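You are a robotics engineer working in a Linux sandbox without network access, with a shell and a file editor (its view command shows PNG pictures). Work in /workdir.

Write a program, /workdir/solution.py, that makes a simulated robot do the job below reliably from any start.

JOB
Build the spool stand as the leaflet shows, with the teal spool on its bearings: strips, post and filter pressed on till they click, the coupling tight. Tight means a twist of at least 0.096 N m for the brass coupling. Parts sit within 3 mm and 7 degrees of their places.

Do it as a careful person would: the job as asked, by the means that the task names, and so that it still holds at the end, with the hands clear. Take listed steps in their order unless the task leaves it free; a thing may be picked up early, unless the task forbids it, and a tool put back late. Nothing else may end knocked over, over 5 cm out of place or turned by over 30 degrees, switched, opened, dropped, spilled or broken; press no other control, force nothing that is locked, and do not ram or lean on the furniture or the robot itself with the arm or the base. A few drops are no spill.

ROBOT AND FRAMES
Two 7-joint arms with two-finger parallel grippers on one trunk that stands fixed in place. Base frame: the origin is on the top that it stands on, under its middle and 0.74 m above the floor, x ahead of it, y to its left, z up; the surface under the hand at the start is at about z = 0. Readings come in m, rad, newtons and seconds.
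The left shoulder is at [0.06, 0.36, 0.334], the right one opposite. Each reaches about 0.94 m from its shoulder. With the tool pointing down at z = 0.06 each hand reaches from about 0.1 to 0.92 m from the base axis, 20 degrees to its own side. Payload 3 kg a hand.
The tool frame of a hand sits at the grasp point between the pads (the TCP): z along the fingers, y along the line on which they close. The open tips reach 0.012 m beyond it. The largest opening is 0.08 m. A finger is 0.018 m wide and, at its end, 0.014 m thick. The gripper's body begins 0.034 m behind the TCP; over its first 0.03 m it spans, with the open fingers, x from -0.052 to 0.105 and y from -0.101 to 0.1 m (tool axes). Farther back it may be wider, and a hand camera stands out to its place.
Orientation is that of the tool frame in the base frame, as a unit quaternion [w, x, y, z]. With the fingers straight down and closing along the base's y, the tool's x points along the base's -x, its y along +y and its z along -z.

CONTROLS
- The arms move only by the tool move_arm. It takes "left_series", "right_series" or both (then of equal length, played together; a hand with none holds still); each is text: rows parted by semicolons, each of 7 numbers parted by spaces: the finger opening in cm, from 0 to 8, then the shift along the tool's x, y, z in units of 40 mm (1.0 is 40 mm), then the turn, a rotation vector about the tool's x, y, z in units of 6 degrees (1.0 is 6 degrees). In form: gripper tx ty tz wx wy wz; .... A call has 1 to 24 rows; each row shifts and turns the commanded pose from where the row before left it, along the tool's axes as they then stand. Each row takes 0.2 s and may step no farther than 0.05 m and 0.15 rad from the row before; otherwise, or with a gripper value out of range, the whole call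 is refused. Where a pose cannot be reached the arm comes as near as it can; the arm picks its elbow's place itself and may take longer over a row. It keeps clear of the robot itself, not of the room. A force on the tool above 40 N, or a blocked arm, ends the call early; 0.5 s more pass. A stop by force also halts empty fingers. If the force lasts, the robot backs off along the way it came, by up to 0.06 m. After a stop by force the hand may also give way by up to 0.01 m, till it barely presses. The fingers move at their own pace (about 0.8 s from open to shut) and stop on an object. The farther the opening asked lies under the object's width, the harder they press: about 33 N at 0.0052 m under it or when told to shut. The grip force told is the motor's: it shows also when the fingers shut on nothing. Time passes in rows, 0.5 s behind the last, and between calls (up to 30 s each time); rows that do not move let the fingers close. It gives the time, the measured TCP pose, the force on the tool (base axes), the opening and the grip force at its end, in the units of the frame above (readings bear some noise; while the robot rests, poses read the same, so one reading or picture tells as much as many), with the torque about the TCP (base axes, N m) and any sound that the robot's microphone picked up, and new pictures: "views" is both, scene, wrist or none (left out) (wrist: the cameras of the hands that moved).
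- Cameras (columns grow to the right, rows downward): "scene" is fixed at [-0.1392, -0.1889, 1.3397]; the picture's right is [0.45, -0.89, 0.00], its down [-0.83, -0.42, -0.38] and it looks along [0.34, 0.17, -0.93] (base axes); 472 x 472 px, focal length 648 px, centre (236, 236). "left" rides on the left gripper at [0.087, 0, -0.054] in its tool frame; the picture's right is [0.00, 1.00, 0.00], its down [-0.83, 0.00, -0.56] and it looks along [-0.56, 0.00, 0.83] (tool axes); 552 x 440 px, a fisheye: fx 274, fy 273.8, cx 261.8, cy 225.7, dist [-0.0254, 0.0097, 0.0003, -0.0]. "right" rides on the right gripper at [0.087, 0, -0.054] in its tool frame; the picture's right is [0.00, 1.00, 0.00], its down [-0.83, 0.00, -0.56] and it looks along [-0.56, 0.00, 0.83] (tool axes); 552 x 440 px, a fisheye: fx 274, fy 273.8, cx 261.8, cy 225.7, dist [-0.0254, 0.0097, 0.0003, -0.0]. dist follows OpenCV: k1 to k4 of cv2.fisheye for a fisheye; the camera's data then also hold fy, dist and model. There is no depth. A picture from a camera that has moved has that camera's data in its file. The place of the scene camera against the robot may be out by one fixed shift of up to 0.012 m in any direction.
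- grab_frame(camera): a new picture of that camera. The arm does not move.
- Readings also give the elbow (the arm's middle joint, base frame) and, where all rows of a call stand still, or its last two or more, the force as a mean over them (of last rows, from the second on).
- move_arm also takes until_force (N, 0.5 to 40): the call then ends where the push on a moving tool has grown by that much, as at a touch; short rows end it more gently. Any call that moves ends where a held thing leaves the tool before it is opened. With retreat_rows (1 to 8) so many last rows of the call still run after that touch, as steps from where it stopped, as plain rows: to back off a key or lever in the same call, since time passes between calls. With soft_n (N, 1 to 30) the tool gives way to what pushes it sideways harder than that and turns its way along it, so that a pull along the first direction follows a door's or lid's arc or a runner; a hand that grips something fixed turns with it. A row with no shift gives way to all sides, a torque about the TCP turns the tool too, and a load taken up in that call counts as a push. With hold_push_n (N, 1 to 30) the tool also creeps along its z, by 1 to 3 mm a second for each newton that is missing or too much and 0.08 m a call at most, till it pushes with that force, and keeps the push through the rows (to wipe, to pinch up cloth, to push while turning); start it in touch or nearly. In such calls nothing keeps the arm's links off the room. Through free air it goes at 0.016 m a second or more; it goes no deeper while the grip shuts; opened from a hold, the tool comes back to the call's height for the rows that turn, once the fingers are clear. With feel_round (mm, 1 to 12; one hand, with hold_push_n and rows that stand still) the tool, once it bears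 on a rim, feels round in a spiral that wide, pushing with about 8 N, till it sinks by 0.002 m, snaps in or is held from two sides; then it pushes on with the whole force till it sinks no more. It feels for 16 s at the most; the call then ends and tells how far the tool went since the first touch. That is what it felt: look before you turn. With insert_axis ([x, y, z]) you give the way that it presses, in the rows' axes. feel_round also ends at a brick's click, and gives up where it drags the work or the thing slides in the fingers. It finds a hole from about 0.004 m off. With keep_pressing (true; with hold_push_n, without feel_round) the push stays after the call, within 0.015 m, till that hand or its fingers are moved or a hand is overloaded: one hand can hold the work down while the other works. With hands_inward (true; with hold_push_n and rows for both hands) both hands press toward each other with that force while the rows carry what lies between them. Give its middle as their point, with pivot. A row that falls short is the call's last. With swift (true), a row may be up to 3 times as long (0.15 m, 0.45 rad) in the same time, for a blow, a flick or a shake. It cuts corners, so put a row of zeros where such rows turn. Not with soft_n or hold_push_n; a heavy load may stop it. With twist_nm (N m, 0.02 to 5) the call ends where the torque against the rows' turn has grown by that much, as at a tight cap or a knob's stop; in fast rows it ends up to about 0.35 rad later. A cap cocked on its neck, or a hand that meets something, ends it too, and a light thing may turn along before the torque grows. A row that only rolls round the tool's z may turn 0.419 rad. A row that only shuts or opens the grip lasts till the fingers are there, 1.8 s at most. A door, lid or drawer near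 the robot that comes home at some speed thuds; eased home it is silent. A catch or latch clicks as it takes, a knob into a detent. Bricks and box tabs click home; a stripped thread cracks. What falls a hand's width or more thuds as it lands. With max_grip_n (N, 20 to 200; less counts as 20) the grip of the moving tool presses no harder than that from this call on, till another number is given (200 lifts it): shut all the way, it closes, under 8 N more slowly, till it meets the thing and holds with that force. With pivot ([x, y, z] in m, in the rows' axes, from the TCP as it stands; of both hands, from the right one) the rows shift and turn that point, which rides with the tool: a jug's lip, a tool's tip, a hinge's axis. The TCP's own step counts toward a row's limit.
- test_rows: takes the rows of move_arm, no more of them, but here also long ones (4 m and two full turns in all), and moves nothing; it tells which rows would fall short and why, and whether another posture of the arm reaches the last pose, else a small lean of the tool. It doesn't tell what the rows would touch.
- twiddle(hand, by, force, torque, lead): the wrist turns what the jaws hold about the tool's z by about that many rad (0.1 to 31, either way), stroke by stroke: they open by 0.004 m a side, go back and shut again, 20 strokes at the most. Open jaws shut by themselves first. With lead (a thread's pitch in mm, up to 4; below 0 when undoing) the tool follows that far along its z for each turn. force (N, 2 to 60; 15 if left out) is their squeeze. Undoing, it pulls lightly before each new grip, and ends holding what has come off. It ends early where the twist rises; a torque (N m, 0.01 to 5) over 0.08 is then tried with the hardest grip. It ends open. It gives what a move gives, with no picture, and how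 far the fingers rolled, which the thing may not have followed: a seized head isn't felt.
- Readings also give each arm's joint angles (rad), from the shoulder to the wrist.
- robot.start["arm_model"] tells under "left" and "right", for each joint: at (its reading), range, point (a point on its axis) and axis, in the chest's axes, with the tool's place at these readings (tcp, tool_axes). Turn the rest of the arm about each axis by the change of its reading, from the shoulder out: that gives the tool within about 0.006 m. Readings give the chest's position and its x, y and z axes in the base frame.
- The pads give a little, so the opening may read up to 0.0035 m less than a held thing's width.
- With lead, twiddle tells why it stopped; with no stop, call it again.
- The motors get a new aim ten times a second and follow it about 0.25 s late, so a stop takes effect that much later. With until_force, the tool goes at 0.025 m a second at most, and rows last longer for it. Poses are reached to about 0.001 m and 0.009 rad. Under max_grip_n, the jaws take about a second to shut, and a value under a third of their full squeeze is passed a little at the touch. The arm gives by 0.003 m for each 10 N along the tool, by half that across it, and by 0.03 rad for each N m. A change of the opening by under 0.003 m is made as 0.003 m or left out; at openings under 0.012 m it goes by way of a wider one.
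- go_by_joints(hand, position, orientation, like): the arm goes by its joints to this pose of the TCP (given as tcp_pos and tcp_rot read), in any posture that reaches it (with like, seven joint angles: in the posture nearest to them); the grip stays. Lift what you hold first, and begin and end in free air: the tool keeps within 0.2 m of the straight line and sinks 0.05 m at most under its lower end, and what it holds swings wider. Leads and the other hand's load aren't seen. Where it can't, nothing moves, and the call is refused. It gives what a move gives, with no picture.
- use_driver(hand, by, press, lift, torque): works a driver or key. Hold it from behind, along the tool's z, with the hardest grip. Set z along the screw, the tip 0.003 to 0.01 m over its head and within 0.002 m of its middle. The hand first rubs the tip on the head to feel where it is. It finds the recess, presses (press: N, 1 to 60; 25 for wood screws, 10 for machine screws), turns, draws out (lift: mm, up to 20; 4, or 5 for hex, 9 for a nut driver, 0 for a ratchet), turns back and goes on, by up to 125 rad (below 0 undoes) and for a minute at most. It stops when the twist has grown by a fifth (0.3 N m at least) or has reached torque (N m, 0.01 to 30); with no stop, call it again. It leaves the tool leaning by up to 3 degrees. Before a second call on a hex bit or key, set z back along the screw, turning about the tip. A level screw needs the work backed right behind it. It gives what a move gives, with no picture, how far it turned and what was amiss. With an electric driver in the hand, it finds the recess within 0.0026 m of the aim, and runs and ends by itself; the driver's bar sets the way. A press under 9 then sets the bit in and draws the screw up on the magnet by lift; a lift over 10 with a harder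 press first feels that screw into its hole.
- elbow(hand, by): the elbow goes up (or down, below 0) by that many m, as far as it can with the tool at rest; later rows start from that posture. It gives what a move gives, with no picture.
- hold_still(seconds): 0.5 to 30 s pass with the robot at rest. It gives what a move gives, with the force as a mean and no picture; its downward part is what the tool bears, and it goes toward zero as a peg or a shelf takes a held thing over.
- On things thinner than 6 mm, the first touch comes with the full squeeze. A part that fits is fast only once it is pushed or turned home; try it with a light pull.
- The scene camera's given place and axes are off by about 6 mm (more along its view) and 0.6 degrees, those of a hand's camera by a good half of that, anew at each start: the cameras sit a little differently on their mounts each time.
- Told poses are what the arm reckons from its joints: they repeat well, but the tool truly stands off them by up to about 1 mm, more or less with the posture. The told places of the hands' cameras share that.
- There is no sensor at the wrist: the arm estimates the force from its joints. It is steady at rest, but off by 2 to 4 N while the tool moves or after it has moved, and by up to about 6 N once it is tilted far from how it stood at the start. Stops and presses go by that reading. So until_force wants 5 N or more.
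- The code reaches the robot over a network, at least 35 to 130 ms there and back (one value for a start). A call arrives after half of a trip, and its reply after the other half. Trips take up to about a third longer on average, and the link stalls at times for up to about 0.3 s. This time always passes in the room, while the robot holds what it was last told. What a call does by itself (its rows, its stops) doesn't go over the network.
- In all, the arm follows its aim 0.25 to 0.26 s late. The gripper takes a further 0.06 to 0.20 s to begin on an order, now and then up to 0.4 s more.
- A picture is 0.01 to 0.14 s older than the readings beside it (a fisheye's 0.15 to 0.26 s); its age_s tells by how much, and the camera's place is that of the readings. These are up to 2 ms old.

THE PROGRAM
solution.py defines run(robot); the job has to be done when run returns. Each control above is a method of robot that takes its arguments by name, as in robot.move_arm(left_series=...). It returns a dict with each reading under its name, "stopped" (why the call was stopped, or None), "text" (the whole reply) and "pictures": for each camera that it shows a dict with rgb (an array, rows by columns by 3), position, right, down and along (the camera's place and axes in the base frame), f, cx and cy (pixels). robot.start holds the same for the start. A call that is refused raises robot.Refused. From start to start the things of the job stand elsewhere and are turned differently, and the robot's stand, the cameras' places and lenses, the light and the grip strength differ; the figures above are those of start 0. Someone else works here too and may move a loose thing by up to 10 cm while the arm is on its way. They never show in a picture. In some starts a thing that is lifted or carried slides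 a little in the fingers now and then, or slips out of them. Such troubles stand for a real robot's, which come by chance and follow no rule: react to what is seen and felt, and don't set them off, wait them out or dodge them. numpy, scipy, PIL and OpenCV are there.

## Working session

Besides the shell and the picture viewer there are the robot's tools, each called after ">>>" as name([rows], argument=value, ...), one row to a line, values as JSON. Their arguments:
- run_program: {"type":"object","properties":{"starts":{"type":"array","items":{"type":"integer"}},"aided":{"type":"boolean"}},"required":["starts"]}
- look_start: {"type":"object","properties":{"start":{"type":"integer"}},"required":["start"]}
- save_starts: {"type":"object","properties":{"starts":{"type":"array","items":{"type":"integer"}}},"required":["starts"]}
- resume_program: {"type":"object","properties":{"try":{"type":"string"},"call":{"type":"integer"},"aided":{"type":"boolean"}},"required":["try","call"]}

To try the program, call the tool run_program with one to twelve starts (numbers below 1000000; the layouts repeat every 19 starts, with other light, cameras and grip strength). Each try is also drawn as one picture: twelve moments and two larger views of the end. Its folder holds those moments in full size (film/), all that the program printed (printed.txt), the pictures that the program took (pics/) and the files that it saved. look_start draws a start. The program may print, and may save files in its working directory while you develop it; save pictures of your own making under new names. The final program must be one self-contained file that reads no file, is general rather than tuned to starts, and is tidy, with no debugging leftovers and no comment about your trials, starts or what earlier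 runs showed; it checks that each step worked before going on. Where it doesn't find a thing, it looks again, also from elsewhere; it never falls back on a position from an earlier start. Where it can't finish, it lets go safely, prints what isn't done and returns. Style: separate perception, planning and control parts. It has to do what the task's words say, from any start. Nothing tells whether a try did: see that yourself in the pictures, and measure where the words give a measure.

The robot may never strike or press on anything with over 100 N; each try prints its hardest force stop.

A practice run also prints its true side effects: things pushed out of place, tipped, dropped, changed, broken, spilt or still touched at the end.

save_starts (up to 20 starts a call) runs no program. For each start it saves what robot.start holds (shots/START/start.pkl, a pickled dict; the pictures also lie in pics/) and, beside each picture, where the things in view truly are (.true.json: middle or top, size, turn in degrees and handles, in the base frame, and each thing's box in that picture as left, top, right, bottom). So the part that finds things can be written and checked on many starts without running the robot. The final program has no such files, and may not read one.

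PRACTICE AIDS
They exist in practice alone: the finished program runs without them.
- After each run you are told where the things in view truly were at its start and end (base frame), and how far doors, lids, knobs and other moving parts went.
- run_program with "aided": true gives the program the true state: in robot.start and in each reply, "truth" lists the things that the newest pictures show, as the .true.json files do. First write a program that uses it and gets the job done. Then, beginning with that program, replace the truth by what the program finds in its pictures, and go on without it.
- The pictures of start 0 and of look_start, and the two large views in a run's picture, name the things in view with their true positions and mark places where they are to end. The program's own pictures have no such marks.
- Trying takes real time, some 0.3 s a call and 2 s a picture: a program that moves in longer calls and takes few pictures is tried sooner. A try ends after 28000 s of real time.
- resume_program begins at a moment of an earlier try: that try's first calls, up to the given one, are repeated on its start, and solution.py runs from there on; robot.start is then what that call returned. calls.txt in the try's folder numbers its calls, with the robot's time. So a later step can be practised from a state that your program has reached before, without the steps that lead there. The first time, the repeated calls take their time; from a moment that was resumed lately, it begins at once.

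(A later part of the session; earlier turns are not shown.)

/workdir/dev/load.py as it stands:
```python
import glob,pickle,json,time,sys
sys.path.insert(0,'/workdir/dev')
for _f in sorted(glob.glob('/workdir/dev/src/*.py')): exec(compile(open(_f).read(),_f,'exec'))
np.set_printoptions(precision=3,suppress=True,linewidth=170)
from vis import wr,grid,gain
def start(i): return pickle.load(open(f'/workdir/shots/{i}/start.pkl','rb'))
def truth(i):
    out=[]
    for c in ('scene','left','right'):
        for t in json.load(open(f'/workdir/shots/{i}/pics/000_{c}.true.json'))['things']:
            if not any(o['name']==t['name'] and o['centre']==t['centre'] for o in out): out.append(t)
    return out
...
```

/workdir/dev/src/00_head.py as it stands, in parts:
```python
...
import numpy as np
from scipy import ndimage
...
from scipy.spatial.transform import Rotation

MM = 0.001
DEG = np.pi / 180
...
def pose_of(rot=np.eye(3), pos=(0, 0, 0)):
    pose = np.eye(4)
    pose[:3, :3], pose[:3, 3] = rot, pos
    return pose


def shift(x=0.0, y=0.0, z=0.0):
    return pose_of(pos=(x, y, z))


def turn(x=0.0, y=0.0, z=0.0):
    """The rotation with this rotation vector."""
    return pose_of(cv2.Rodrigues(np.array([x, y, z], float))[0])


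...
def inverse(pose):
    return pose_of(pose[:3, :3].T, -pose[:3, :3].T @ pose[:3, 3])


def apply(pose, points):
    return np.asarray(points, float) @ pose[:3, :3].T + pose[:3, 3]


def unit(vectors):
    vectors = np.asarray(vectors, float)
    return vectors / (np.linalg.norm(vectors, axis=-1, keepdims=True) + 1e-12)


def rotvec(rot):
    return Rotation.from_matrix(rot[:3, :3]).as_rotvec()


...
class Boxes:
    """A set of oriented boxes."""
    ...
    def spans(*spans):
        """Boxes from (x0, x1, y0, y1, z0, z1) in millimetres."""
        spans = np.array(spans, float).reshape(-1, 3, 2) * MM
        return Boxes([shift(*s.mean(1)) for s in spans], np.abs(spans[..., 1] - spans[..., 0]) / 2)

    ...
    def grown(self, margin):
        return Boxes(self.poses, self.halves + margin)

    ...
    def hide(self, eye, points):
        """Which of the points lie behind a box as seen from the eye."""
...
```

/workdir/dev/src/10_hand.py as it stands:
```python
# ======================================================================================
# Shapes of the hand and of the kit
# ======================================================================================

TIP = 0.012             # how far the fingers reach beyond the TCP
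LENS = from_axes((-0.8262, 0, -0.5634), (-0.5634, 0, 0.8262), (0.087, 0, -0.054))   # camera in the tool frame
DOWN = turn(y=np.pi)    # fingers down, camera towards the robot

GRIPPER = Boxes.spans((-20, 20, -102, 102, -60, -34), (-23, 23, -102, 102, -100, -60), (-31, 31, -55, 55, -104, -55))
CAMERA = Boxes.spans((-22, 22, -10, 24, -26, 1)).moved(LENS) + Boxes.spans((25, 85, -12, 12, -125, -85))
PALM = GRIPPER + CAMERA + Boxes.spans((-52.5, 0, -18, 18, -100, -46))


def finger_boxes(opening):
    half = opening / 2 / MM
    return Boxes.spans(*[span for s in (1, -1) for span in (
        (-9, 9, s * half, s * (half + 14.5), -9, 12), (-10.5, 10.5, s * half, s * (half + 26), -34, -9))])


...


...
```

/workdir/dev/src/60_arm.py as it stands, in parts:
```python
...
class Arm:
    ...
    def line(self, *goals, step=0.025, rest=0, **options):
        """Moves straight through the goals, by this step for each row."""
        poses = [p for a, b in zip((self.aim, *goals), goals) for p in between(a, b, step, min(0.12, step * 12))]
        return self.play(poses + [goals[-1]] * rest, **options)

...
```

View /workdir/tmp/a.png

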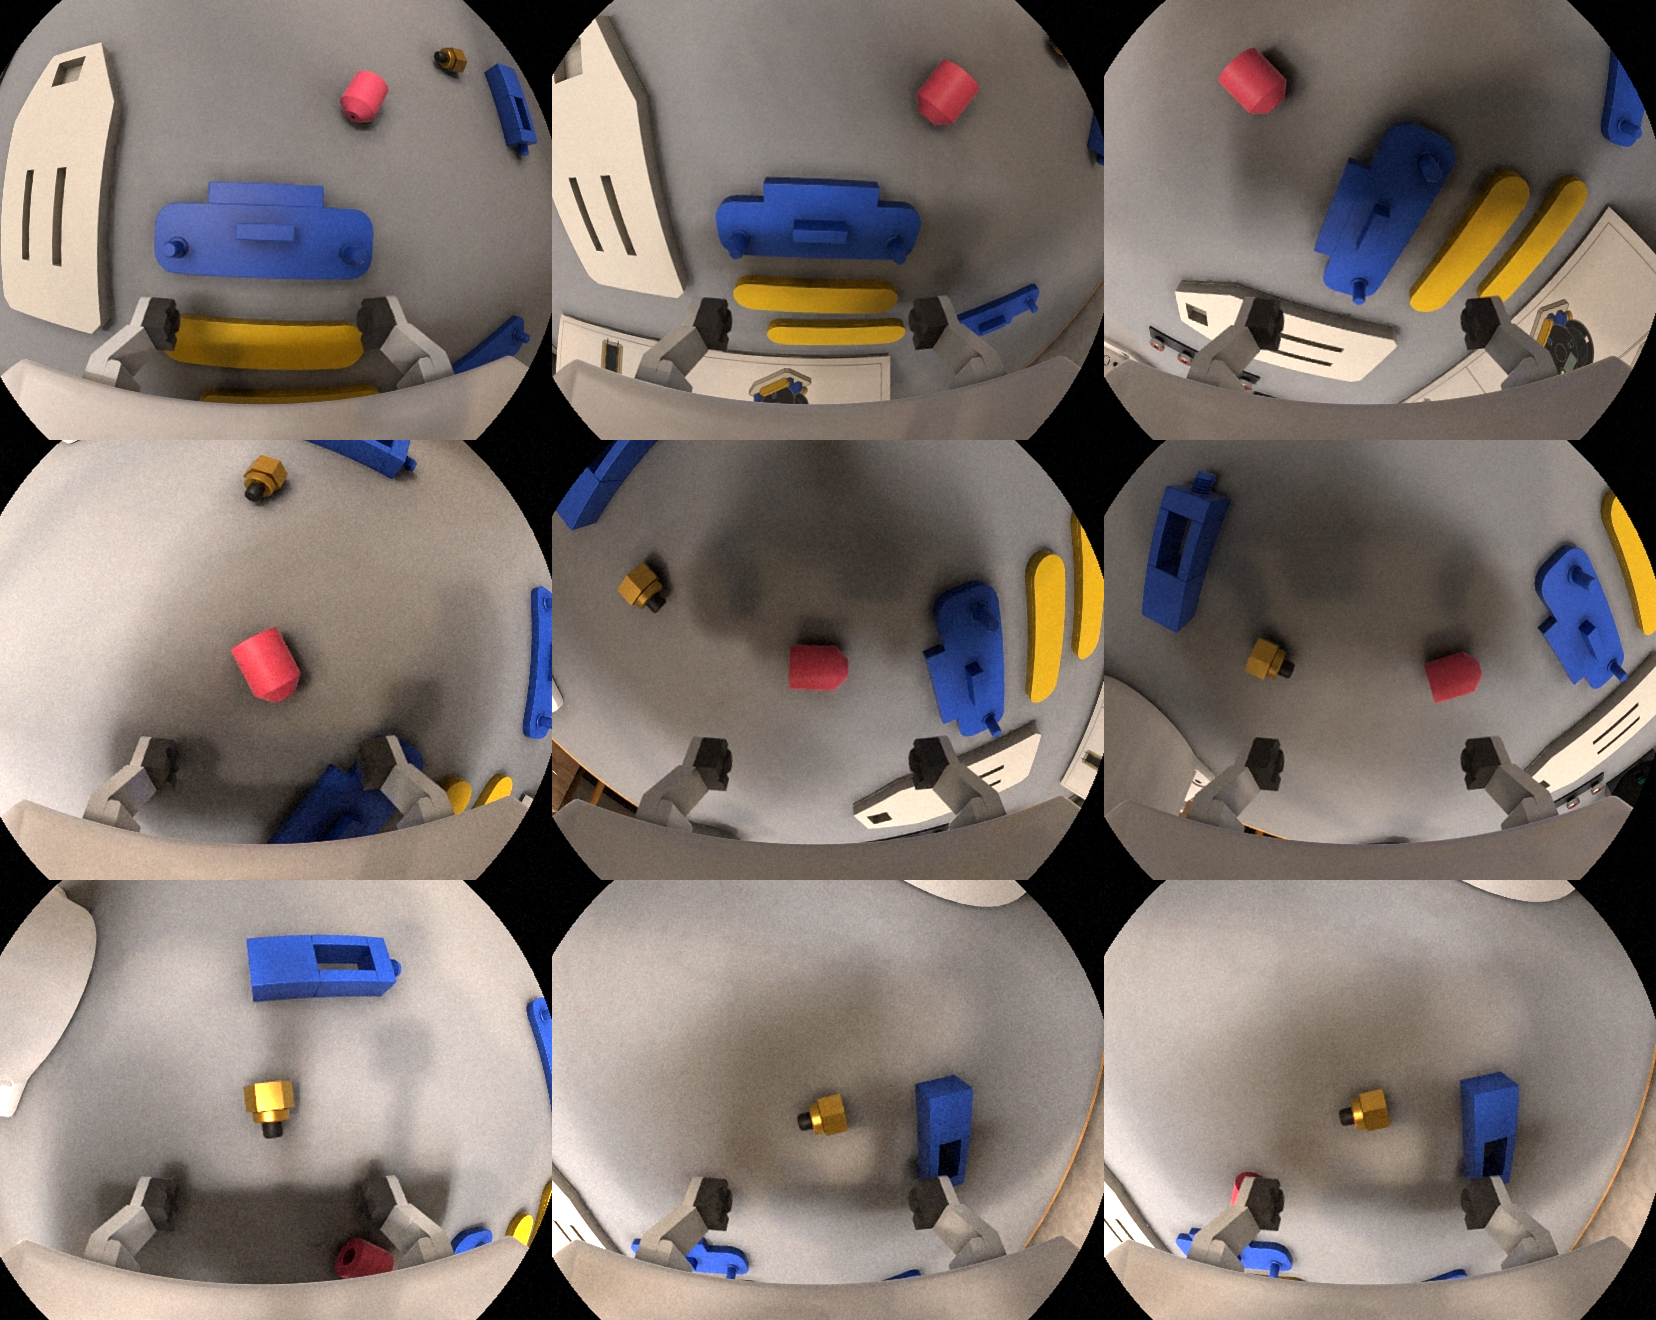

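View /workdir/tmp/b.png

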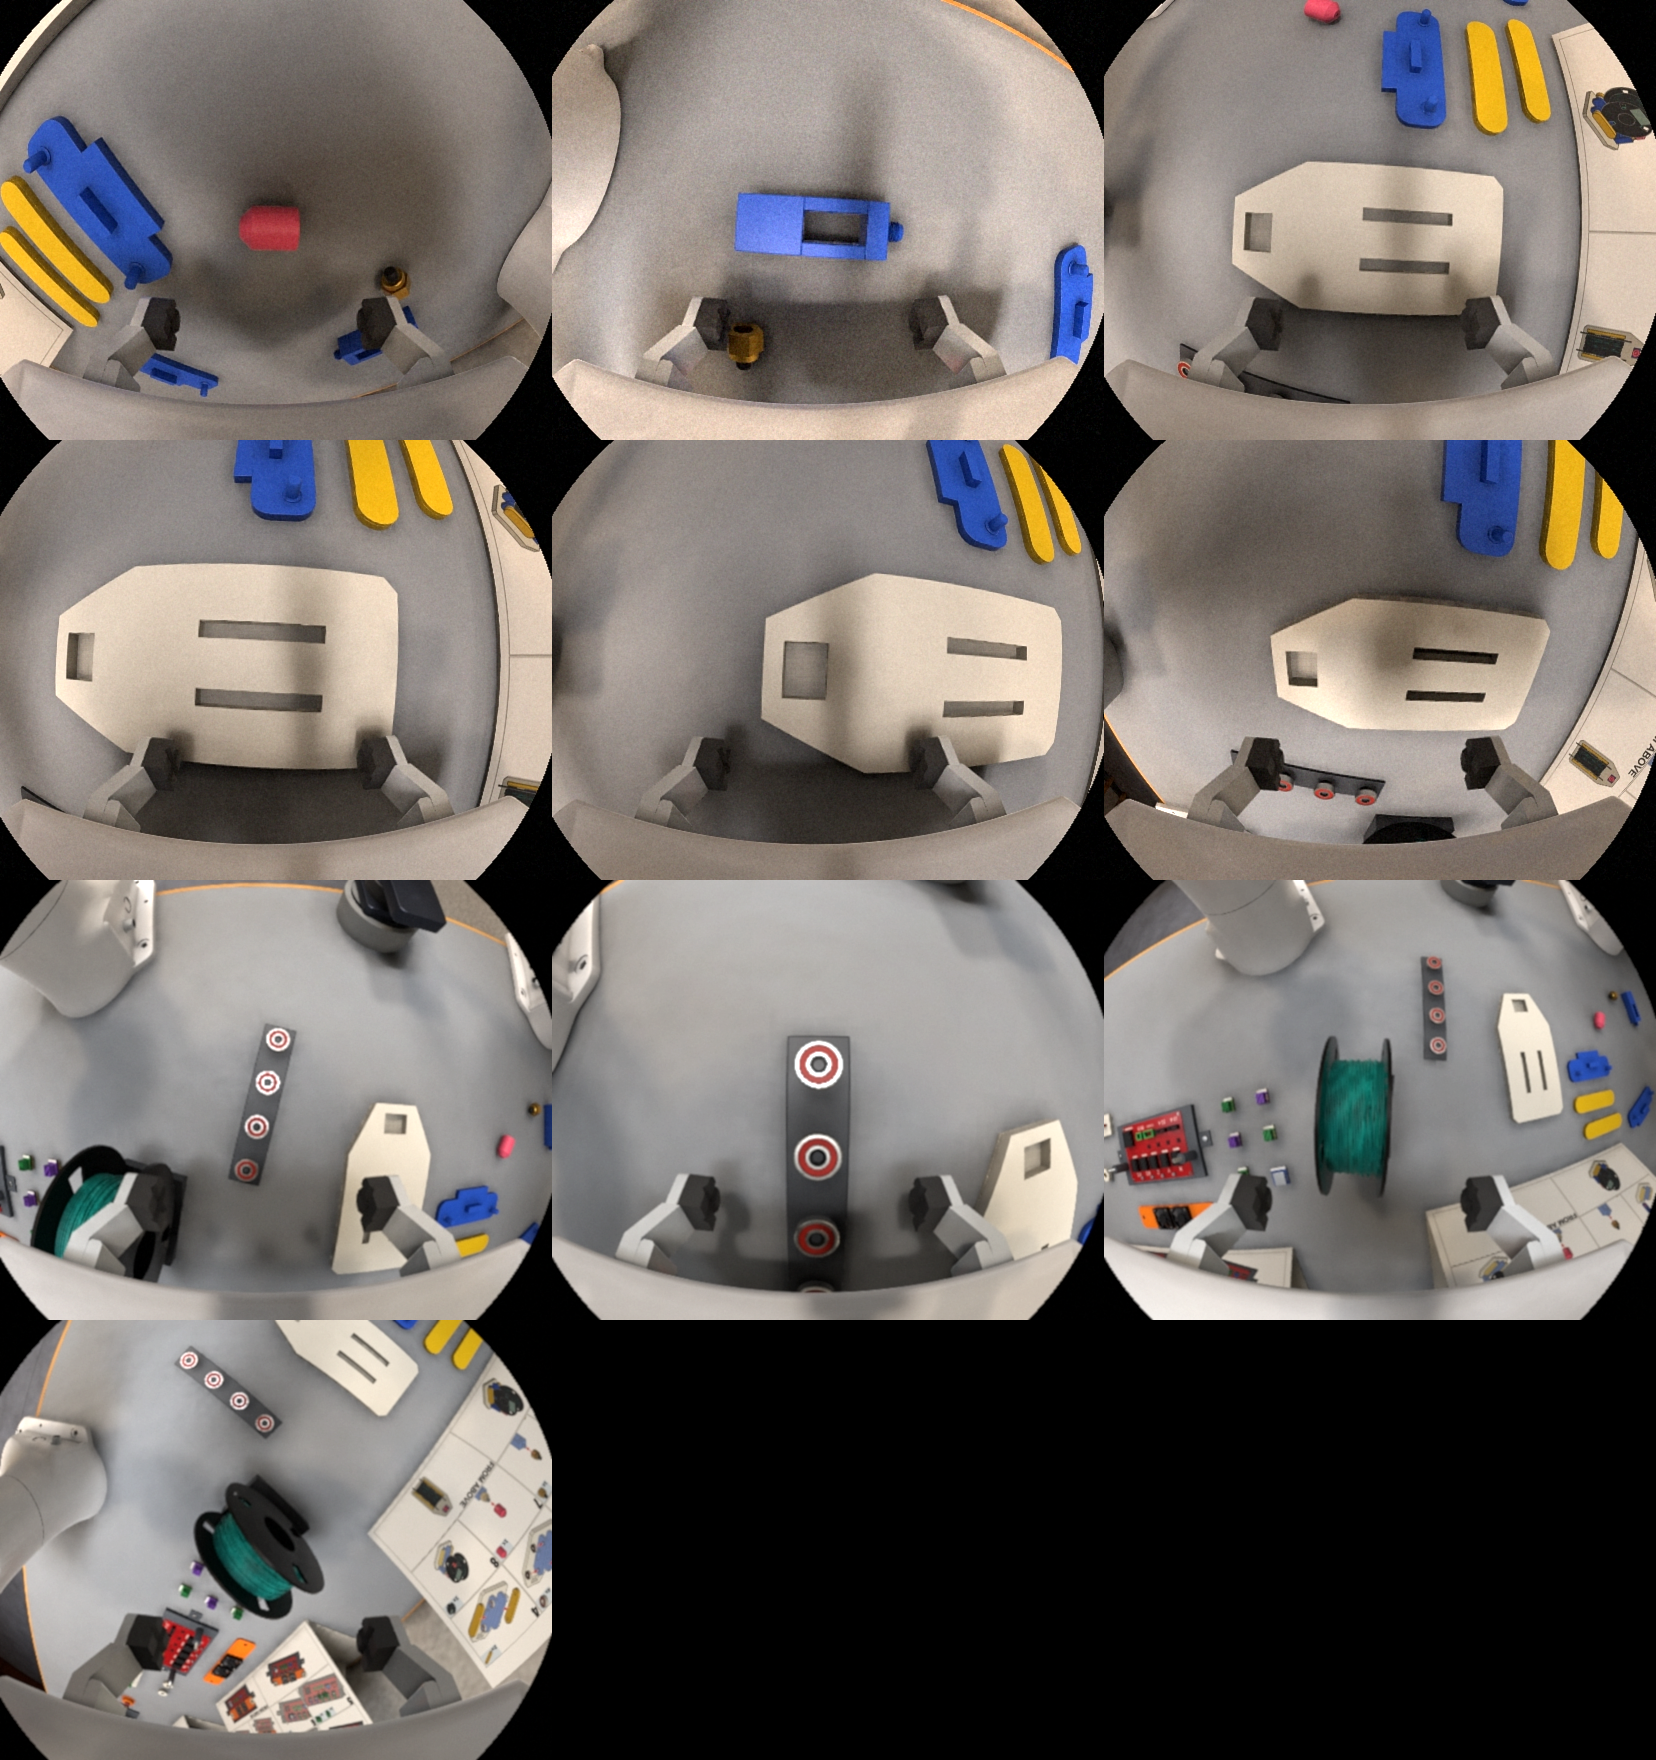

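View /workdir/tmp/c.png

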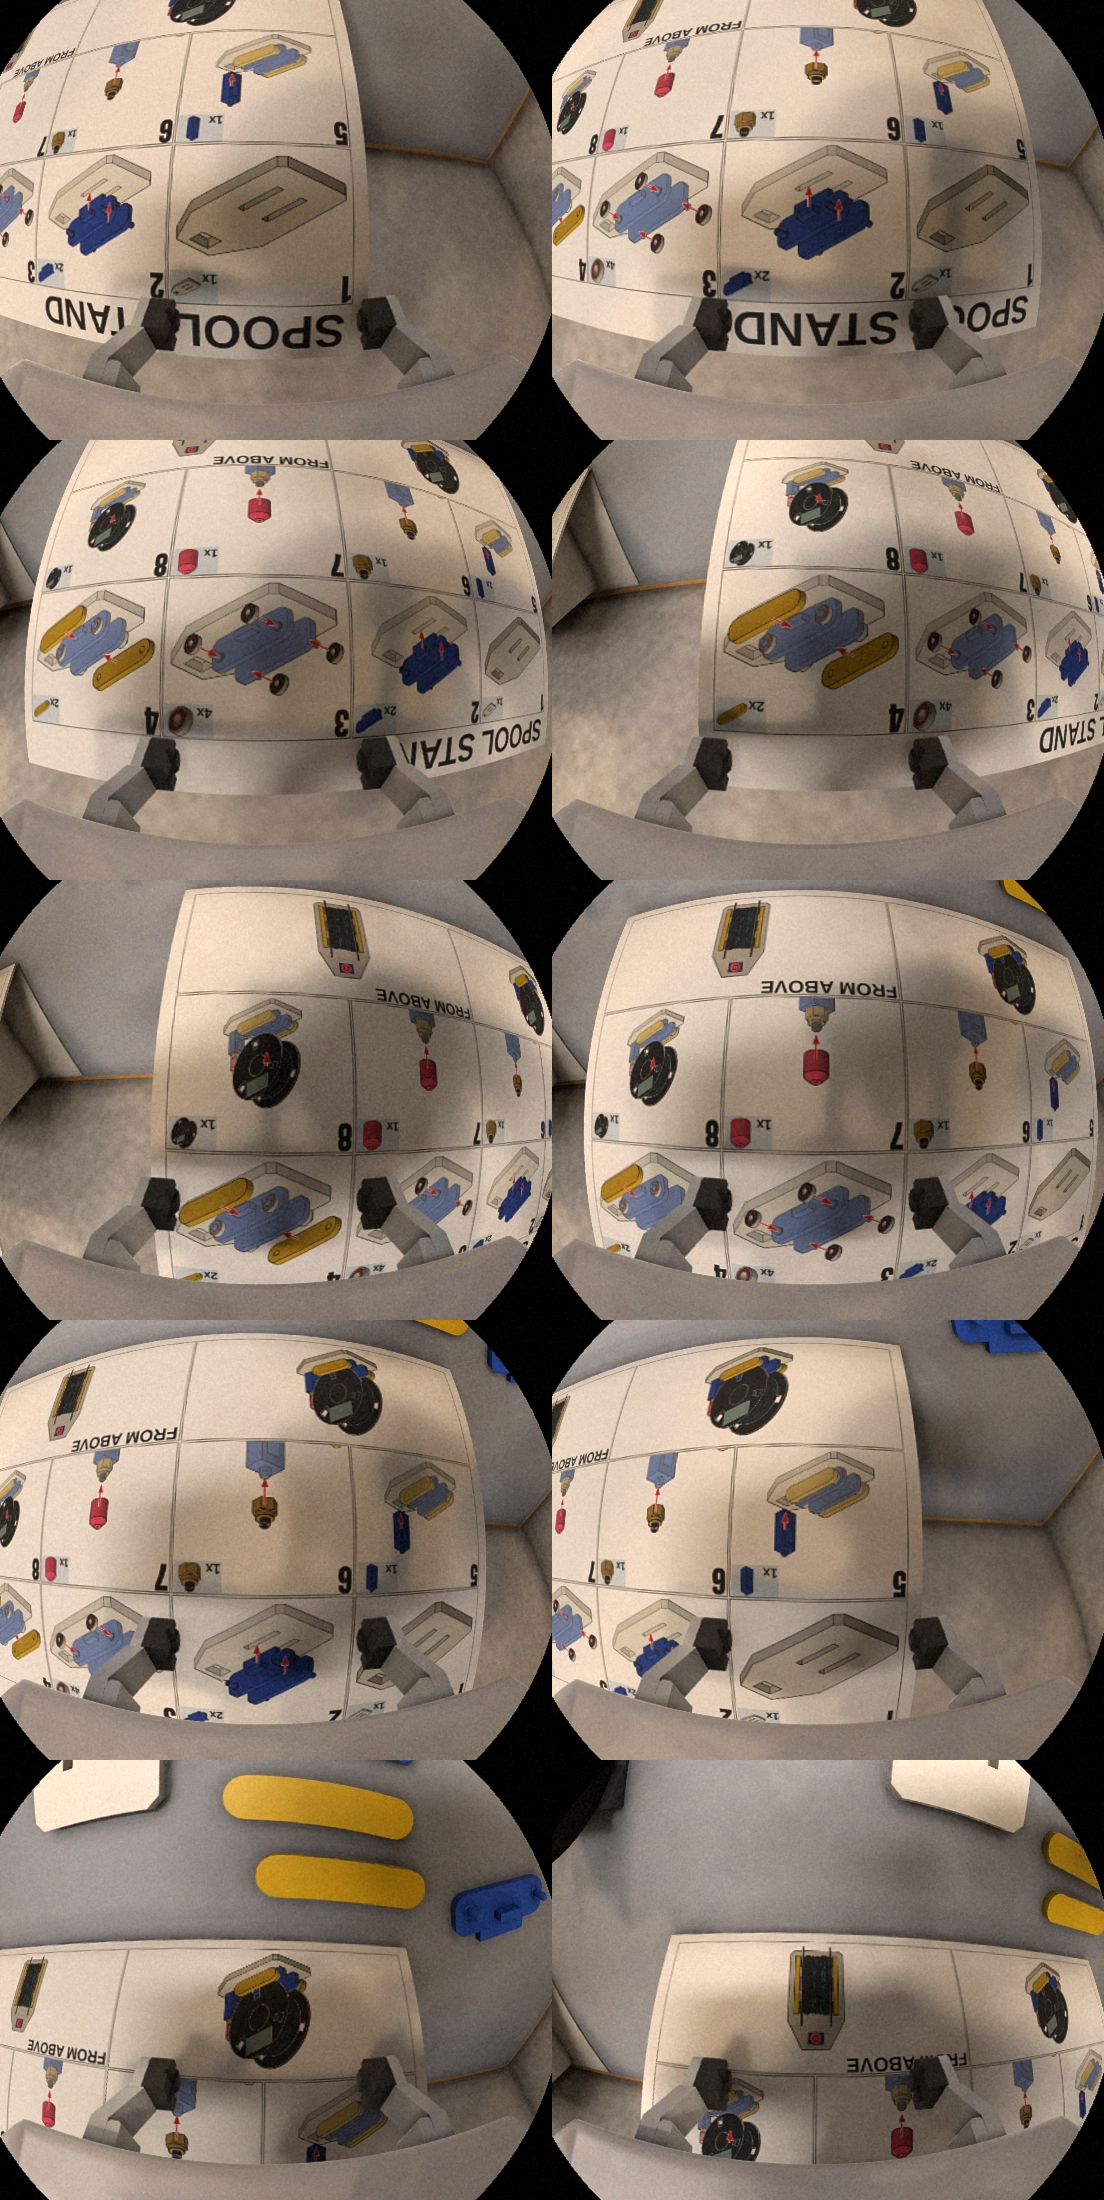

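```bash
cd /workdir && python3 - <<'E'
import re
p='dev/src/00_head.py'
s=open(p).read()
s=s.replace("from scipy import ndimage\n","from scipy import ndimage\nfrom scipy.spatial import ConvexHull\n")
open(p,'w').write(s)
E
cat > dev/src/15_shapes.py <<'E'
# For each colour, the weights of red, green and blue whose sum is high on it and low on its surroundings.
KEYS = {"blue": (-0.6, -0.4, 1), "yellow": (0.5, 0.5, -1), "pink": (1, -0.8, -0.2), "brass": (0.8, 0.2, -1),
        "red": (1, -0.6, -0.4), "teal": (-1, 0.6, 0.4), "white": (0.4, 0.35, 0.25), "black": (-0.4, -0.35, -0.25)}
COLOURS = list(KEYS)


def ring(radius, x=0.0, y=0.0, corners=28):
    angles = np.arange(corners) * 2 * np.pi / corners
    return np.c_[x + radius * np.cos(angles), y + radius * np.sin(angles)]


def oblong(x0, x1, y0, y1, radius=0.0):
    """A rectangle with round corners, anticlockwise."""
    angles = np.linspace(0, np.pi / 2, 7 if radius else 1)
    centres = [(x1 - radius, y1 - radius), (x0 + radius, y1 - radius), (x0 + radius, y0 + radius), (x1 - radius, y0 + radius)]
    return np.array([(x + radius * np.cos(a + k * np.pi / 2), y + radius * np.sin(a + k * np.pi / 2))
                     for k, (x, y) in enumerate(centres) for a in angles])


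def layers(*pairs):
    """The corners of outlines at their heights: outline, z, outline, z, ..."""
    return np.vstack([np.c_[outline, np.full(len(outline), z)] for outline, z in zip(pairs[::2], pairs[1::2])])


def prism(outline, z0, z1):
    return layers(outline, z0, outline, z1)


class Shape:
    """A thing as convex pieces, with points on its edges for the camera and boxes for the planner."""

    def __init__(self, pieces, boxes, marks=(), spacing=2.5):
        """pieces: (corners, colour or None); marks: (outline with its colour to the left, z, facing, colour); in mm."""
        self.boxes = boxes
        self.planes, self.piece_colours, samples = [], [], []
        for corners, colour in pieces:
            hull = ConvexHull(corners)
            self.planes.append(np.unique(hull.equations.round(5), axis=0) * (1, 1, 1, MM))
            self.piece_colours.append(COLOURS.index(colour) if colour else -1)
            for face, slot in itertools.product(range(len(hull.simplices)) if colour else (), range(3)):
                other = hull.neighbors[face, slot]
                one, two = hull.equations[[face, other], :3]
                if face < other and one @ two < 0.9999:
                    a, b = corners[np.delete(hull.simplices[face], slot)]
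                    samples += [(*p, *unit(b - a), *one, *two, COLOURS.index(colour), 0) for p in self.along(a, b, spacing)]
        for outline, z, facing, colour in marks:
            corners = layers(outline, z)
            for a, b in zip(corners, np.roll(corners, -1, 0)):
                outward = np.cross(unit(b - a), (0, 0, 1))
                samples += [(*p, *unit(b - a), 0, 0, facing, *outward, COLOURS.index(colour), 1) for p in self.along(a, b, spacing)]
        samples = np.array(samples)
        self.points, self.tangents = samples[:, :3] * MM, samples[:, 3:6]
        self.faces, self.others = samples[:, 6:9], samples[:, 9:12]
        self.colours, self.is_mark = samples[:, 12].astype(int), samples[:, 13] > 0
        self.corners = np.vstack([corners for corners, _ in pieces]) * MM
        self.middle = (self.corners.min(0) + self.corners.max(0)) / 2
        self.radius = np.linalg.norm(self.corners - self.middle, axis=1).max()

    @staticmethod
    def along(a, b, spacing):
        count = max(1, int(np.linalg.norm(b - a) / spacing))
        return a + (np.arange(count)[:, None] + 0.5) / count * (b - a)

    def edges_seen_from(self, eye):
        """The points on the outline and on the marks that face the eye, with their outward directions."""
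        rays = unit(eye - self.points)
        one, two = (rays * self.faces).sum(1), (rays * self.others).sum(1)
        index = np.nonzero(np.where(self.is_mark, one > 0.25, one * two < 0))[0]
        across = unit(np.cross(self.tangents[index], rays[index]))
        side = self.others[index] + self.faces[index] * ~self.is_mark[index, None]
        return index, across * np.sign((across * side).sum(1))[:, None]

    def hits(self, eye, points):
        """Where the ray from the eye through each point enters each piece (1 at the point, infinite for a miss)."""
        out = np.full((len(points), len(self.planes)), np.inf)
        rays = points - eye
        near = np.linalg.norm(np.cross(unit(rays), self.middle - eye), axis=1) < self.radius
        for index, planes in enumerate(self.planes if near.any() else ()):
            slopes = rays[near] @ planes[:, :3].T + 1e-15
            at = -(planes[:, :3] @ eye + planes[:, 3]) / slopes
            enter, leave = np.where(slopes < 0, at, -np.inf).max(1), np.where(slopes > 0, at, np.inf).min(1)
            out[near, index] = np.where((enter < leave) & (enter > 0), enter, np.inf)
        return out


E
cat > dev/src/16_kit.py <<'E'
# The kit, in millimetres. The base's origin is under its middle, with y towards its nose. A frame's origin is on
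# its back between the pins, with y towards its top edge; a strip's is on its face with the holes. The other parts
# have z along their axis, from the end that goes on first.
BASE_TOP, SLOT_X, SLOT_Y, SOCKET_Y = 14.0, 16.5, -26.0, 76.0
PIN_X, PIN_TOP, PLATE, SHOULDER = 45.4, 24.0, 8.0, 23.5

BASE_OUTLINE = np.array([(42, -96), (50, -88), (50, 44), (24, 96), (-24, 96), (-50, 44), (-50, -88), (-42, -96)], float)
BASE_HOLES = [oblong(x - 4.4, x + 4.4, SLOT_Y - 30.4, SLOT_Y + 30.4) for x in (SLOT_X, -SLOT_X)]
BASE_HOLES.append(oblong(-13.4, 13.4, SOCKET_Y - 10.4, SOCKET_Y + 10.4))
BASE = Shape([(prism(BASE_OUTLINE, 0, BASE_TOP), None)], Boxes.spans((-50, 50, -96, 62, 0, 14), (-38, 38, 62, 96, 0, 14)),
             [(outline, BASE_TOP, 1, "white") for outline in [BASE_OUTLINE] + [hole[::-1] for hole in BASE_HOLES]], 3.0)

FRAME = Shape([(prism(oblong(-59, 59, -SHOULDER, 14, 12), 0, PLATE), "blue"), (prism(oblong(-30, 30, -35, -20), 0, PLATE), "blue"),
               (prism(oblong(-14, 14, -13.5, -5.5), 4, 17), "blue")]
              + [(layers(ring(3.8, x), 4, ring(3.8, x), 22.5, ring(3.1, x), PIN_TOP), "blue") for x in (PIN_X, -PIN_X)]
              + [(prism(ring(5.7, x), 4, 9.5), "blue") for x in (PIN_X, -PIN_X)],
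              Boxes.spans((-59, 59, -23.5, 14, 0, 8), (-30, 30, -35, -23, 0, 8), (-14, 14, -13.5, -5.5, 8, 17),
                          (41.5, 49.5, -4, 4, 8, 24), (-49.5, -41.5, -4, 4, 8, 24)))

STRIP = Shape([(prism(np.vstack([ring(14, 45), ring(14, -45)]), 0, 9), "yellow")], Boxes.spans((-59, 59, -14, 14, 0, 9)))

SEAL = [(outline, z, np.sign(z), "red") for outline in (ring(9), ring(6, corners=20)[::-1]) for z in (3.5, -3.5)]
BEARING = Shape([(prism(ring(11), -3.5, 3.5), None)], Boxes.spans((-11, 11, -11, 11, -3.5, 3.5)), SEAL)

POST = Shape([(prism(oblong(-13, 13, -10, 10), 0, 70), "blue"), (prism(ring(4), 65, 77), "blue")],
             Boxes.spans((-13, 13, -10, 10, 0, 70), (-4, 4, -4, 4, 70, 77)), spacing=2.0)

COUPLING = Shape([(prism(ring(9 / np.cos(np.pi / 6), corners=6), 0, 12), "brass"), (prism(ring(7.5), 6, 16), "brass"),
                  (prism(ring(4), 10, 23), "black")], Boxes.spans((-10.4, 10.4, -9, 9, 0, 16), (-4, 4, -4, 4, 16, 23)), spacing=1.2)

FILTER = Shape([(layers(ring(11), 0, ring(11), 22, ring(5), 28), "pink")], Boxes.spans((-11, 11, -11, 11, 0, 28)), spacing=1.8)


E
cat > dev/src/20_fit.py <<'E'
# ======================================================================================
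# Perception: fitting shapes to pictures
# ======================================================================================

class Guess:
    """A pose that a fit may change; the spread (mm and degrees, along its own axes) tells how readily."""

    def __init__(self, pose, spread):
        self.pose = self.prior = pose
        self.spread = np.maximum(np.repeat(spread, 6 // len(spread)) * np.repeat([MM, DEG], 3), 1e-7)

    def offset(self):
        change = inverse(self.prior) @ self.pose
        return np.r_[change[:3, 3], rotvec(change)]


def chained(chain):
    """The poses in the base frame of guesses that each ride on the one before."""
    return list(itertools.accumulate((guess.pose for guess in chain), np.matmul))


class Body:
    """A thing with its place: on the table (no carrier), on another body, or in the hand of that side."""

    def __init__(self, shape, pose, spread=(0, 0), carrier=None):
        self.shape, self.carrier, self.place = shape, carrier, Guess(pose, spread)

    def chain(self, tools):
        if isinstance(self.carrier, Body):
            return self.carrier.chain(tools) + [self.place]
        return ([tools[self.carrier]] if self.carrier else []) + [self.place]

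    def pose(self, tools=None):
        return chained(self.chain(tools))[-1]

    def doubt(self, *spread):
        """Frees the place for the next fit."""
        self.place = Guess(self.place.pose, spread)
        return self


class View:
    """A picture of a hand's camera, with the places of both hands at that moment."""

    def __init__(self, picture, side, lens, tools, openings):
        self.side, self.lens, self.tools, self.openings = side, lens, tools, openings
        self.centre = np.array([picture["cx"], picture["cy"]])
        self.focal = np.array([picture["f"], picture["fy"]])
        self.distortion = np.r_[picture["dist"][::-1], 1]
        self.image = self.balanced(picture["rgb"])
        self.size = np.array(self.image.shape[1::-1])
        self.keyed = {}

    @staticmethod
    def balanced(rgb):
        """The picture scaled so that its commonest grey, the table's, is one in each colour."""
        image = np.asarray(rgb, np.float32)
        sample = cv2.blur(image, (5, 5))[20:340:6, 70:-70:6].reshape(-1, 3) + 1
        tint = sample / sample.mean(1, keepdims=True)
        grey = np.ones(3)
        for width in (0.3, 0.15, 0.08):
            grey = np.median(tint[np.argsort(np.abs(tint - grey).max(1))[:int(len(tint) * (0.3 + width))]], 0)
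        return image / (grey * np.median(sample.mean(1))).astype(np.float32)

    def key(self, colour):
        if colour not in self.keyed:
            self.keyed[colour] = self.image @ np.array(KEYS[colour], np.float32)
        return self.keyed[colour]

    @property
    def chain(self):
        return [self.tools[self.side], self.lens]

    @property
    def camera(self):
        return self.tools[self.side].pose @ self.lens.pose

    def project(self, points):
        local = apply(inverse(self.camera), points)
        radius = np.hypot(local[..., 0], local[..., 1]) + 1e-12
        angle = np.arctan2(radius, local[..., 2])
        bent = angle * np.polyval(self.distortion, np.minimum(angle, 1.5) ** 2)
        return self.centre + self.focal * local[..., :2] * (bent / radius)[..., None]

    def shows(self, points):
        """Which points lie in the picture and are not hidden by a hand."""
        pixels = self.project(points)
        inside = ((pixels > 4) & (pixels < self.size - 5)).all(1) & (np.linalg.norm(pixels - self.centre, axis=1) < 268)
        inside &= pixels[:, 1] < 396 - ((pixels[:, 0] - self.centre[0]) / 36) ** 2
        for side, tool in self.tools.items():
            boxes = finger_shadows(self.openings[side]) + (Boxes() if side == self.side else PALM + WRIST)
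            inside[inside] = ~boxes.moved(tool.pose).hide(self.camera[:3, 3], points[inside])
        return inside

    def sample(self, image, pixels):
        pixels = pixels.astype(np.float32)
        return cv2.remap(image, pixels[..., 0], pixels[..., 1], cv2.INTER_CUBIC, borderMode=cv2.BORDER_REPLICATE)


class Edges:
    """The edge points of one body that should show in one view, and where the picture has them."""

    def __init__(self, view, body, scene, reach):
        """scene: all bodies that may hide it or stand behind it; reach: how far to search, in pixels."""
        self.view, self.body = view, body
        shape, pose, eye = body.shape, body.pose(view.tools), view.camera[:3, 3]
        index, outward = shape.edges_seen_from(apply(inverse(pose), eye))
        points, outward = apply(pose, shape.points[index]), outward @ pose[:3, :3].T
        pixel = np.linalg.norm(points - eye, axis=1, keepdims=True) / view.focal[0]
        beside = points + outward * pixel * 2.5
        keep = view.shows(points - outward * pixel * 1.5)
        keep[keep] = view.shows(beside[keep])
        for other in scene:
            kept = index[keep]
            local = inverse(other.pose(view.tools))
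            own_eye = apply(local, eye)
            behind = other.shape.hits(own_eye, apply(local, beside[keep]))
            alike = np.array(other.shape.piece_colours) == shape.colours[kept, None]
            if other is body:
                alike |= ~shape.is_mark[kept, None] & (np.array(shape.piece_colours) >= 0)
                spoilt = other.shape.hits(own_eye, shape.points[kept]).min(1) < 0.995
            else:
                spoilt = np.minimum(behind, other.shape.hits(own_eye, apply(local, (2 * points - beside)[keep]))).min(1) < 1
                alike |= np.isin(shape.colours[kept, None], BRIGHTNESS_KEYS)
            keep[keep] = ~(spoilt | (alike & np.isfinite(behind)).any(1))
        self.index, points, outward = index[keep], points[keep], outward[keep]
        pixels = view.project(points)
        along = unit(view.project(points + 1e-4 * shape.tangents[self.index] @ pose[:3, :3].T) - pixels)
        normals = along[:, ::-1] * (1, -1)
        self.normals = normals * np.sign((normals * (view.project(points + 1e-4 * outward) - pixels)).sum(1))[:, None]
        offsets, self.contrast = self.search(pixels, along, reach)
        self.found = pixels + self.normals * offsets[:, None]

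    def search(self, pixels, along, reach):
        """Along each normal, the place where the colour's key falls most steeply, and by how much it falls."""
        steps = np.arange(-reach - 3, reach + 3.01, 0.5)
        profiles = np.zeros((len(pixels), len(steps)))
        colours = self.body.shape.colours[self.index]
        for colour in np.unique(colours):
            rows = colours == colour
            lines = pixels[rows, None] + self.normals[rows, None] * steps[:, None]
            image = self.view.key(COLOURS[colour])
            profiles[rows] = np.mean([self.view.sample(image, lines + s * along[rows, None]) for s in (-1, 0, 1)], 0)
        slopes = -ndimage.gaussian_filter1d(profiles, 1.6, axis=1, order=1, mode="nearest") * 6
        peaks = (slopes >= np.roll(slopes, 1, 1)) & (slopes > np.roll(slopes, -1, 1)) & (np.abs(steps) <= reach + 0.5)
        best = np.argmax(peaks * slopes * np.exp(-0.7 * (steps / reach) ** 2), 1).clip(1, len(steps) - 2)
        rows = np.arange(len(best))
        before, at, after = (slopes[rows, best + k] for k in (-1, 0, 1))
        offsets = steps[best] + 0.25 * np.clip((after - before) / (2 * at - before - after + 1e-9), -1, 1)
        return offsets, at * peaks[rows, best]

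    def points(self):
        return apply(self.body.pose(self.view.tools), self.body.shape.points[self.index])

    def errors(self):
        return ((self.found - self.view.project(self.points())) * self.normals).sum(1)

    def agreeing(self):
        return (np.abs(self.errors()) < 1.0) & (self.contrast > MIN_CONTRAST)

    def slopes(self):
        """For each guess on which the points' places in the picture hang, how they follow it along their normals."""
        points = self.points()
        moved = self.view.project(points[:, None] + 1e-5 * np.eye(3)) - self.view.project(points)[:, None]
        gradient = (moved * self.normals[:, None]).sum(2) / 1e-5
        for chain, sign in ((self.body.chain(self.view.tools), 1), (self.view.chain, -1)):
            for guess, pose in zip(chain, chained(chain)):
                yield guess, sign * np.hstack([gradient @ pose[:3, :3], np.cross(points - pose[:3, 3], gradient) @ pose[:3, :3]])


MIN_CONTRAST = 0.06
BRIGHTNESS_KEYS = [COLOURS.index("white"), COLOURS.index("black")]


def fit(views, bodies, others=(), reaches=(9, 5, 2.5, 2)):
    """Adjusts the bodies, the hands and the lenses till the edges match; gives the edges of the last round."""
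    scene = list(bodies) + [body for body in others if body not in bodies]
    for reach in reaches:
        edges = [Edges(view, body, scene, reach) for view in views for body in bodies]
        edges = [e for e in edges if len(e.index)]
        guesses = list({id(g): g for e in edges for g in e.body.chain(e.view.tools) + e.view.chain}.values())
        columns = {id(guess): slice(6 * k, 6 * k + 6) for k, guess in enumerate(guesses)}
        for scale in np.array([0.5, 0.3, 0.2]) * reach if edges else ():
            spread = np.concatenate([guess.spread for guess in guesses])
            normal, pull = np.eye(len(spread)), -np.concatenate([guess.offset() for guess in guesses]) / spread
            for e in edges:
                errors, jacobian = e.errors(), np.zeros((len(e.index), len(spread)))
                for guess, slopes in e.slopes():
                    jacobian[:, columns[id(guess)]] += slopes * guess.spread
                weights = np.clip(e.contrast / (3 * MIN_CONTRAST) - 0.25, 0, 1) / (1 + (errors / scale) ** 2) ** 2
                weights = weights / max(0.8, 0.4 * reach) ** 2
                normal += jacobian.T @ (jacobian * weights[:, None])
                pull += jacobian.T @ (weights * errors)
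            change = np.linalg.solve(normal, pull) * spread
            for guess in guesses:
                step = change[columns[id(guess)]]
                guess.pose = guess.pose @ shift(*step[:3]) @ turn(*step[3:])
    return edges


def agreement(edges, body, least=12):
    """The share of the body's edge points that the pictures bear out."""
    marks = np.concatenate([e.agreeing() for e in edges if e.body is body] + [np.zeros(0)])
    return marks.sum() / max(len(marks), least)


E
cat >> dev/src/10_hand.py <<'E'
WRIST = Boxes.spans((-48, 48, -48, 48, -260, -100))


def finger_shadows(opening):
    """What the fingers hide, with a little to spare."""
    return finger_boxes(opening).grown(0.5 * MM)


E
cat > dev/dbg.py <<'E'
def told_lens(pic, tool):
    return inverse(tool) @ pose_of(np.stack([pic['right'],pic['down'],pic['along']],1), pic['position'])
def draw(view, edges, zoom=2, box=None, pad=25):
    im=np.clip(view.image*110,0,255).astype(np.uint8)
    es=[e for e in edges if e.view is view]
    if box is None and es:
        P=np.vstack([view.project(e.points()) for e in es]); lo=np.maximum(P.min(0)-pad,0).astype(int); hi=np.minimum(P.max(0)+pad,view.size).astype(int)
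    elif box is None: lo,hi=np.zeros(2,int),view.size
    else: lo,hi=np.array(box[:2]),np.array(box[2:])
    if zoom>20: zoom=zoom/max(hi-lo)
    im=cv2.resize(im[lo[1]:hi[1],lo[0]:hi[0]],None,fx=zoom,fy=zoom,interpolation=cv2.INTER_CUBIC)
    for e in es:
        P=view.project(e.points()); ok=e.agreeing()
        for p,f,o,c in zip(P,e.found,ok,e.contrast):
            a=((p-lo+.5)*zoom-.5); b=((f-lo+.5)*zoom-.5)
            if c>MIN_CONTRAST: cv2.line(im,tuple((a*16).astype(int)),tuple((b*16).astype(int)),(255,255,0),1,cv2.LINE_AA,4)
            cv2.circle(im,tuple((a*16).astype(int)),18,(0,255,0) if o else (255,0,0),-1,cv2.LINE_AA,4)
    return im
def pp(T): return f"[{T[0,3]/MM:7.2f} {T[1,3]/MM:7.2f} {T[2,3]/MM:7.2f}] r{np.round(rotvec(T)/DEG,2)}"
def off(g): o=g.offset(); return f"{np.round(o[:3]/MM,2)}mm {np.round(o[3:]/DEG,2)}deg"
E
echo "exec(open('/workdir/dev/dbg.py').read())" >> dev/load.py
python3 - <<'E'
exec(open('dev/load.py').read())
S4=pickle.load(open('runs/004_start3/shots.pkl','rb'))
print({k:v for k,v in S4[0].items() if k!='rgb'})
print(LENS)
for n in 'BASE FRAME STRIP BEARING POST COUPLING FILTER'.split(): print(n,len(eval(n).points))
E
```

```text
{'position': array([0.364, 0.137, 0.138]), 'right': array([0.005, 1.   , 0.004]), 'down': array([ 1.   , -0.005, -0.006]), 'along': array([-0.006,  0.004, -1.   ]), 'f': 274.0, 'cx': 261.8, 'cy': 225.7, 'fy': 273.8, 'dist': array([-0.025,  0.01 ,  0.   , -0.   ]), 'model': 'fisheye', 'age_s': 0.226, 'tag': 'frame', 'cam': 'left', 'truth': [{'name': 'white stand base', 'centre': [0.329, -0.006, 0.007], 'size': [0.1, 0.192, 0.014], 'yaw': 87.0, 'tilt': 0, 'foot_top_z': [0.0, 0.014]}, {'name': 'blue side frame', 'centre': [0.478, 0.307, 0.012], 'size': [0.118, 0.049, 0.024], 'yaw': 112.0, 'tilt': 0, 'foot_top_z':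 [0.0, 0.024]}, {'name': 'blue side frame', 'centre': [0.364, 0.135, 0.012], 'size': [0.118, 0.049, 0.024], 'yaw': -92.0, 'tilt': 0, 'foot_top_z': [0.0, 0.024]}, {'name': 'ball bearing', 'centre': [0.174, -0.125, 0.015], 'size': [0.022, 0.022, 0.007], 'yaw': -103.0, 'tilt': 0, 'foot_top_z': [0.011, 0.018]}, {'name': 'ball bearing', 'centre': [0.215, -0.134, 0.015], 'size': [0.022, 0.022, 0.007], 'yaw': -103.0, 'tilt': 0, 'foot_top_z': [0.011, 0.018]}, {'name': 'ball bearing', 'centre': [0.256, -0.144, 0.015], 'size': [0.022, 0.022, 0.007], 'yaw': -103.0, 'tilt': 0, 'foot_top_z': [0.011, 0.018]}, {'name': 'ball bearing', 'centre': [0.297, -0.153, 0.015], 'size': [0.022, 0.022, 0.007], 'yaw': -103.0, 'tilt': 0, 'foot_top_z': [0.011, 0.018]}, {'name': 'teal filament spool', 'centre': [0.353, -0.26, 0.084], 'size': [0.16, 0.16, 0.056], 'yaw': -12.0, 'tilt': 90, 'foot_top_z': [0.004, 0.164]}, {'name': 'yellow cover strip', 'centre': [0.428, 0.135, 0.005], 'size': [0.118, 0.028, 0.009], 'yaw': -93.0, 'tilt': 0, 'foot_top_z': [0.0, 0.009]}, {'name': 'yellow cover strip', 'centre': [0.477, 0.153, 0.005], 'size': [0.118, 0.028, 0.009], 'yaw': -91.0, 'tilt': 0, 'foot_top_z': [0.0, 0.009]}, {'name': 'blue guide post', 'centre': [0.266, 0.341, 0.01], 'size': [0.026, 0.02, 0.077], 'yaw': 96.0, 'tilt': 90, 'foot_top_z': [0.0, 0.02]}, {'name': 'brass coupling', 'centre': [0.238, 0.272, 0.009], 'size': [0.018, 0.021, 0.023], 'yaw': -83.0, 'tilt': 90, 'foot_top_z': [0.0, 0.018]}, {'name': 'pink dust filter', 'centre': [0.29, 0.191, 0.011], 'size': [0.022, 0.022, 0.028], 'yaw': -32.0, 'tilt': 90, 'foot_top_z': [0.0, 0.022]}, {'name': 'leaflet', 'centre': [0.617, -0.002, 0.133], 'size': [0.42, 0.193, 0.265], 'yaw': -91.0, 'tilt': 0, 'foot_top_z': [0.0, 0.265]}, {'name': 'grey bearing holder',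 'centre': [0.236, -0.139, 0.008], 'size': [0.032, 0.16, 0.016], 'yaw': -103.0, 'tilt': 0, 'foot_top_z': [0.0, 0.016]}, {'name': 'purple motor driver', 'centre': [0.365, -0.45, 0.011], 'size': [0.015, 0.02, 0.022], 'yaw': -90.0, 'tilt': 0, 'foot_top_z': [0.0, 0.023]}], 'tcp': (array([0.404, 0.136, 0.045]), array([[-0.824,  0.003, -0.567],
       [ 0.001,  1.   ,  0.004],
       [ 0.567,  0.003, -0.824]]))}
[[ 0.    -0.826 -0.563  0.087]
 [ 1.     0.     0.     0.   ]
 [ 0.    -0.563  0.826 -0.054]
 [ 0.     0.     0.     1.   ]]
BASE 292
FRAME 1348
STRIP 290
BEARING 96
POST 456
COUPLING 772
FILTER 532
```

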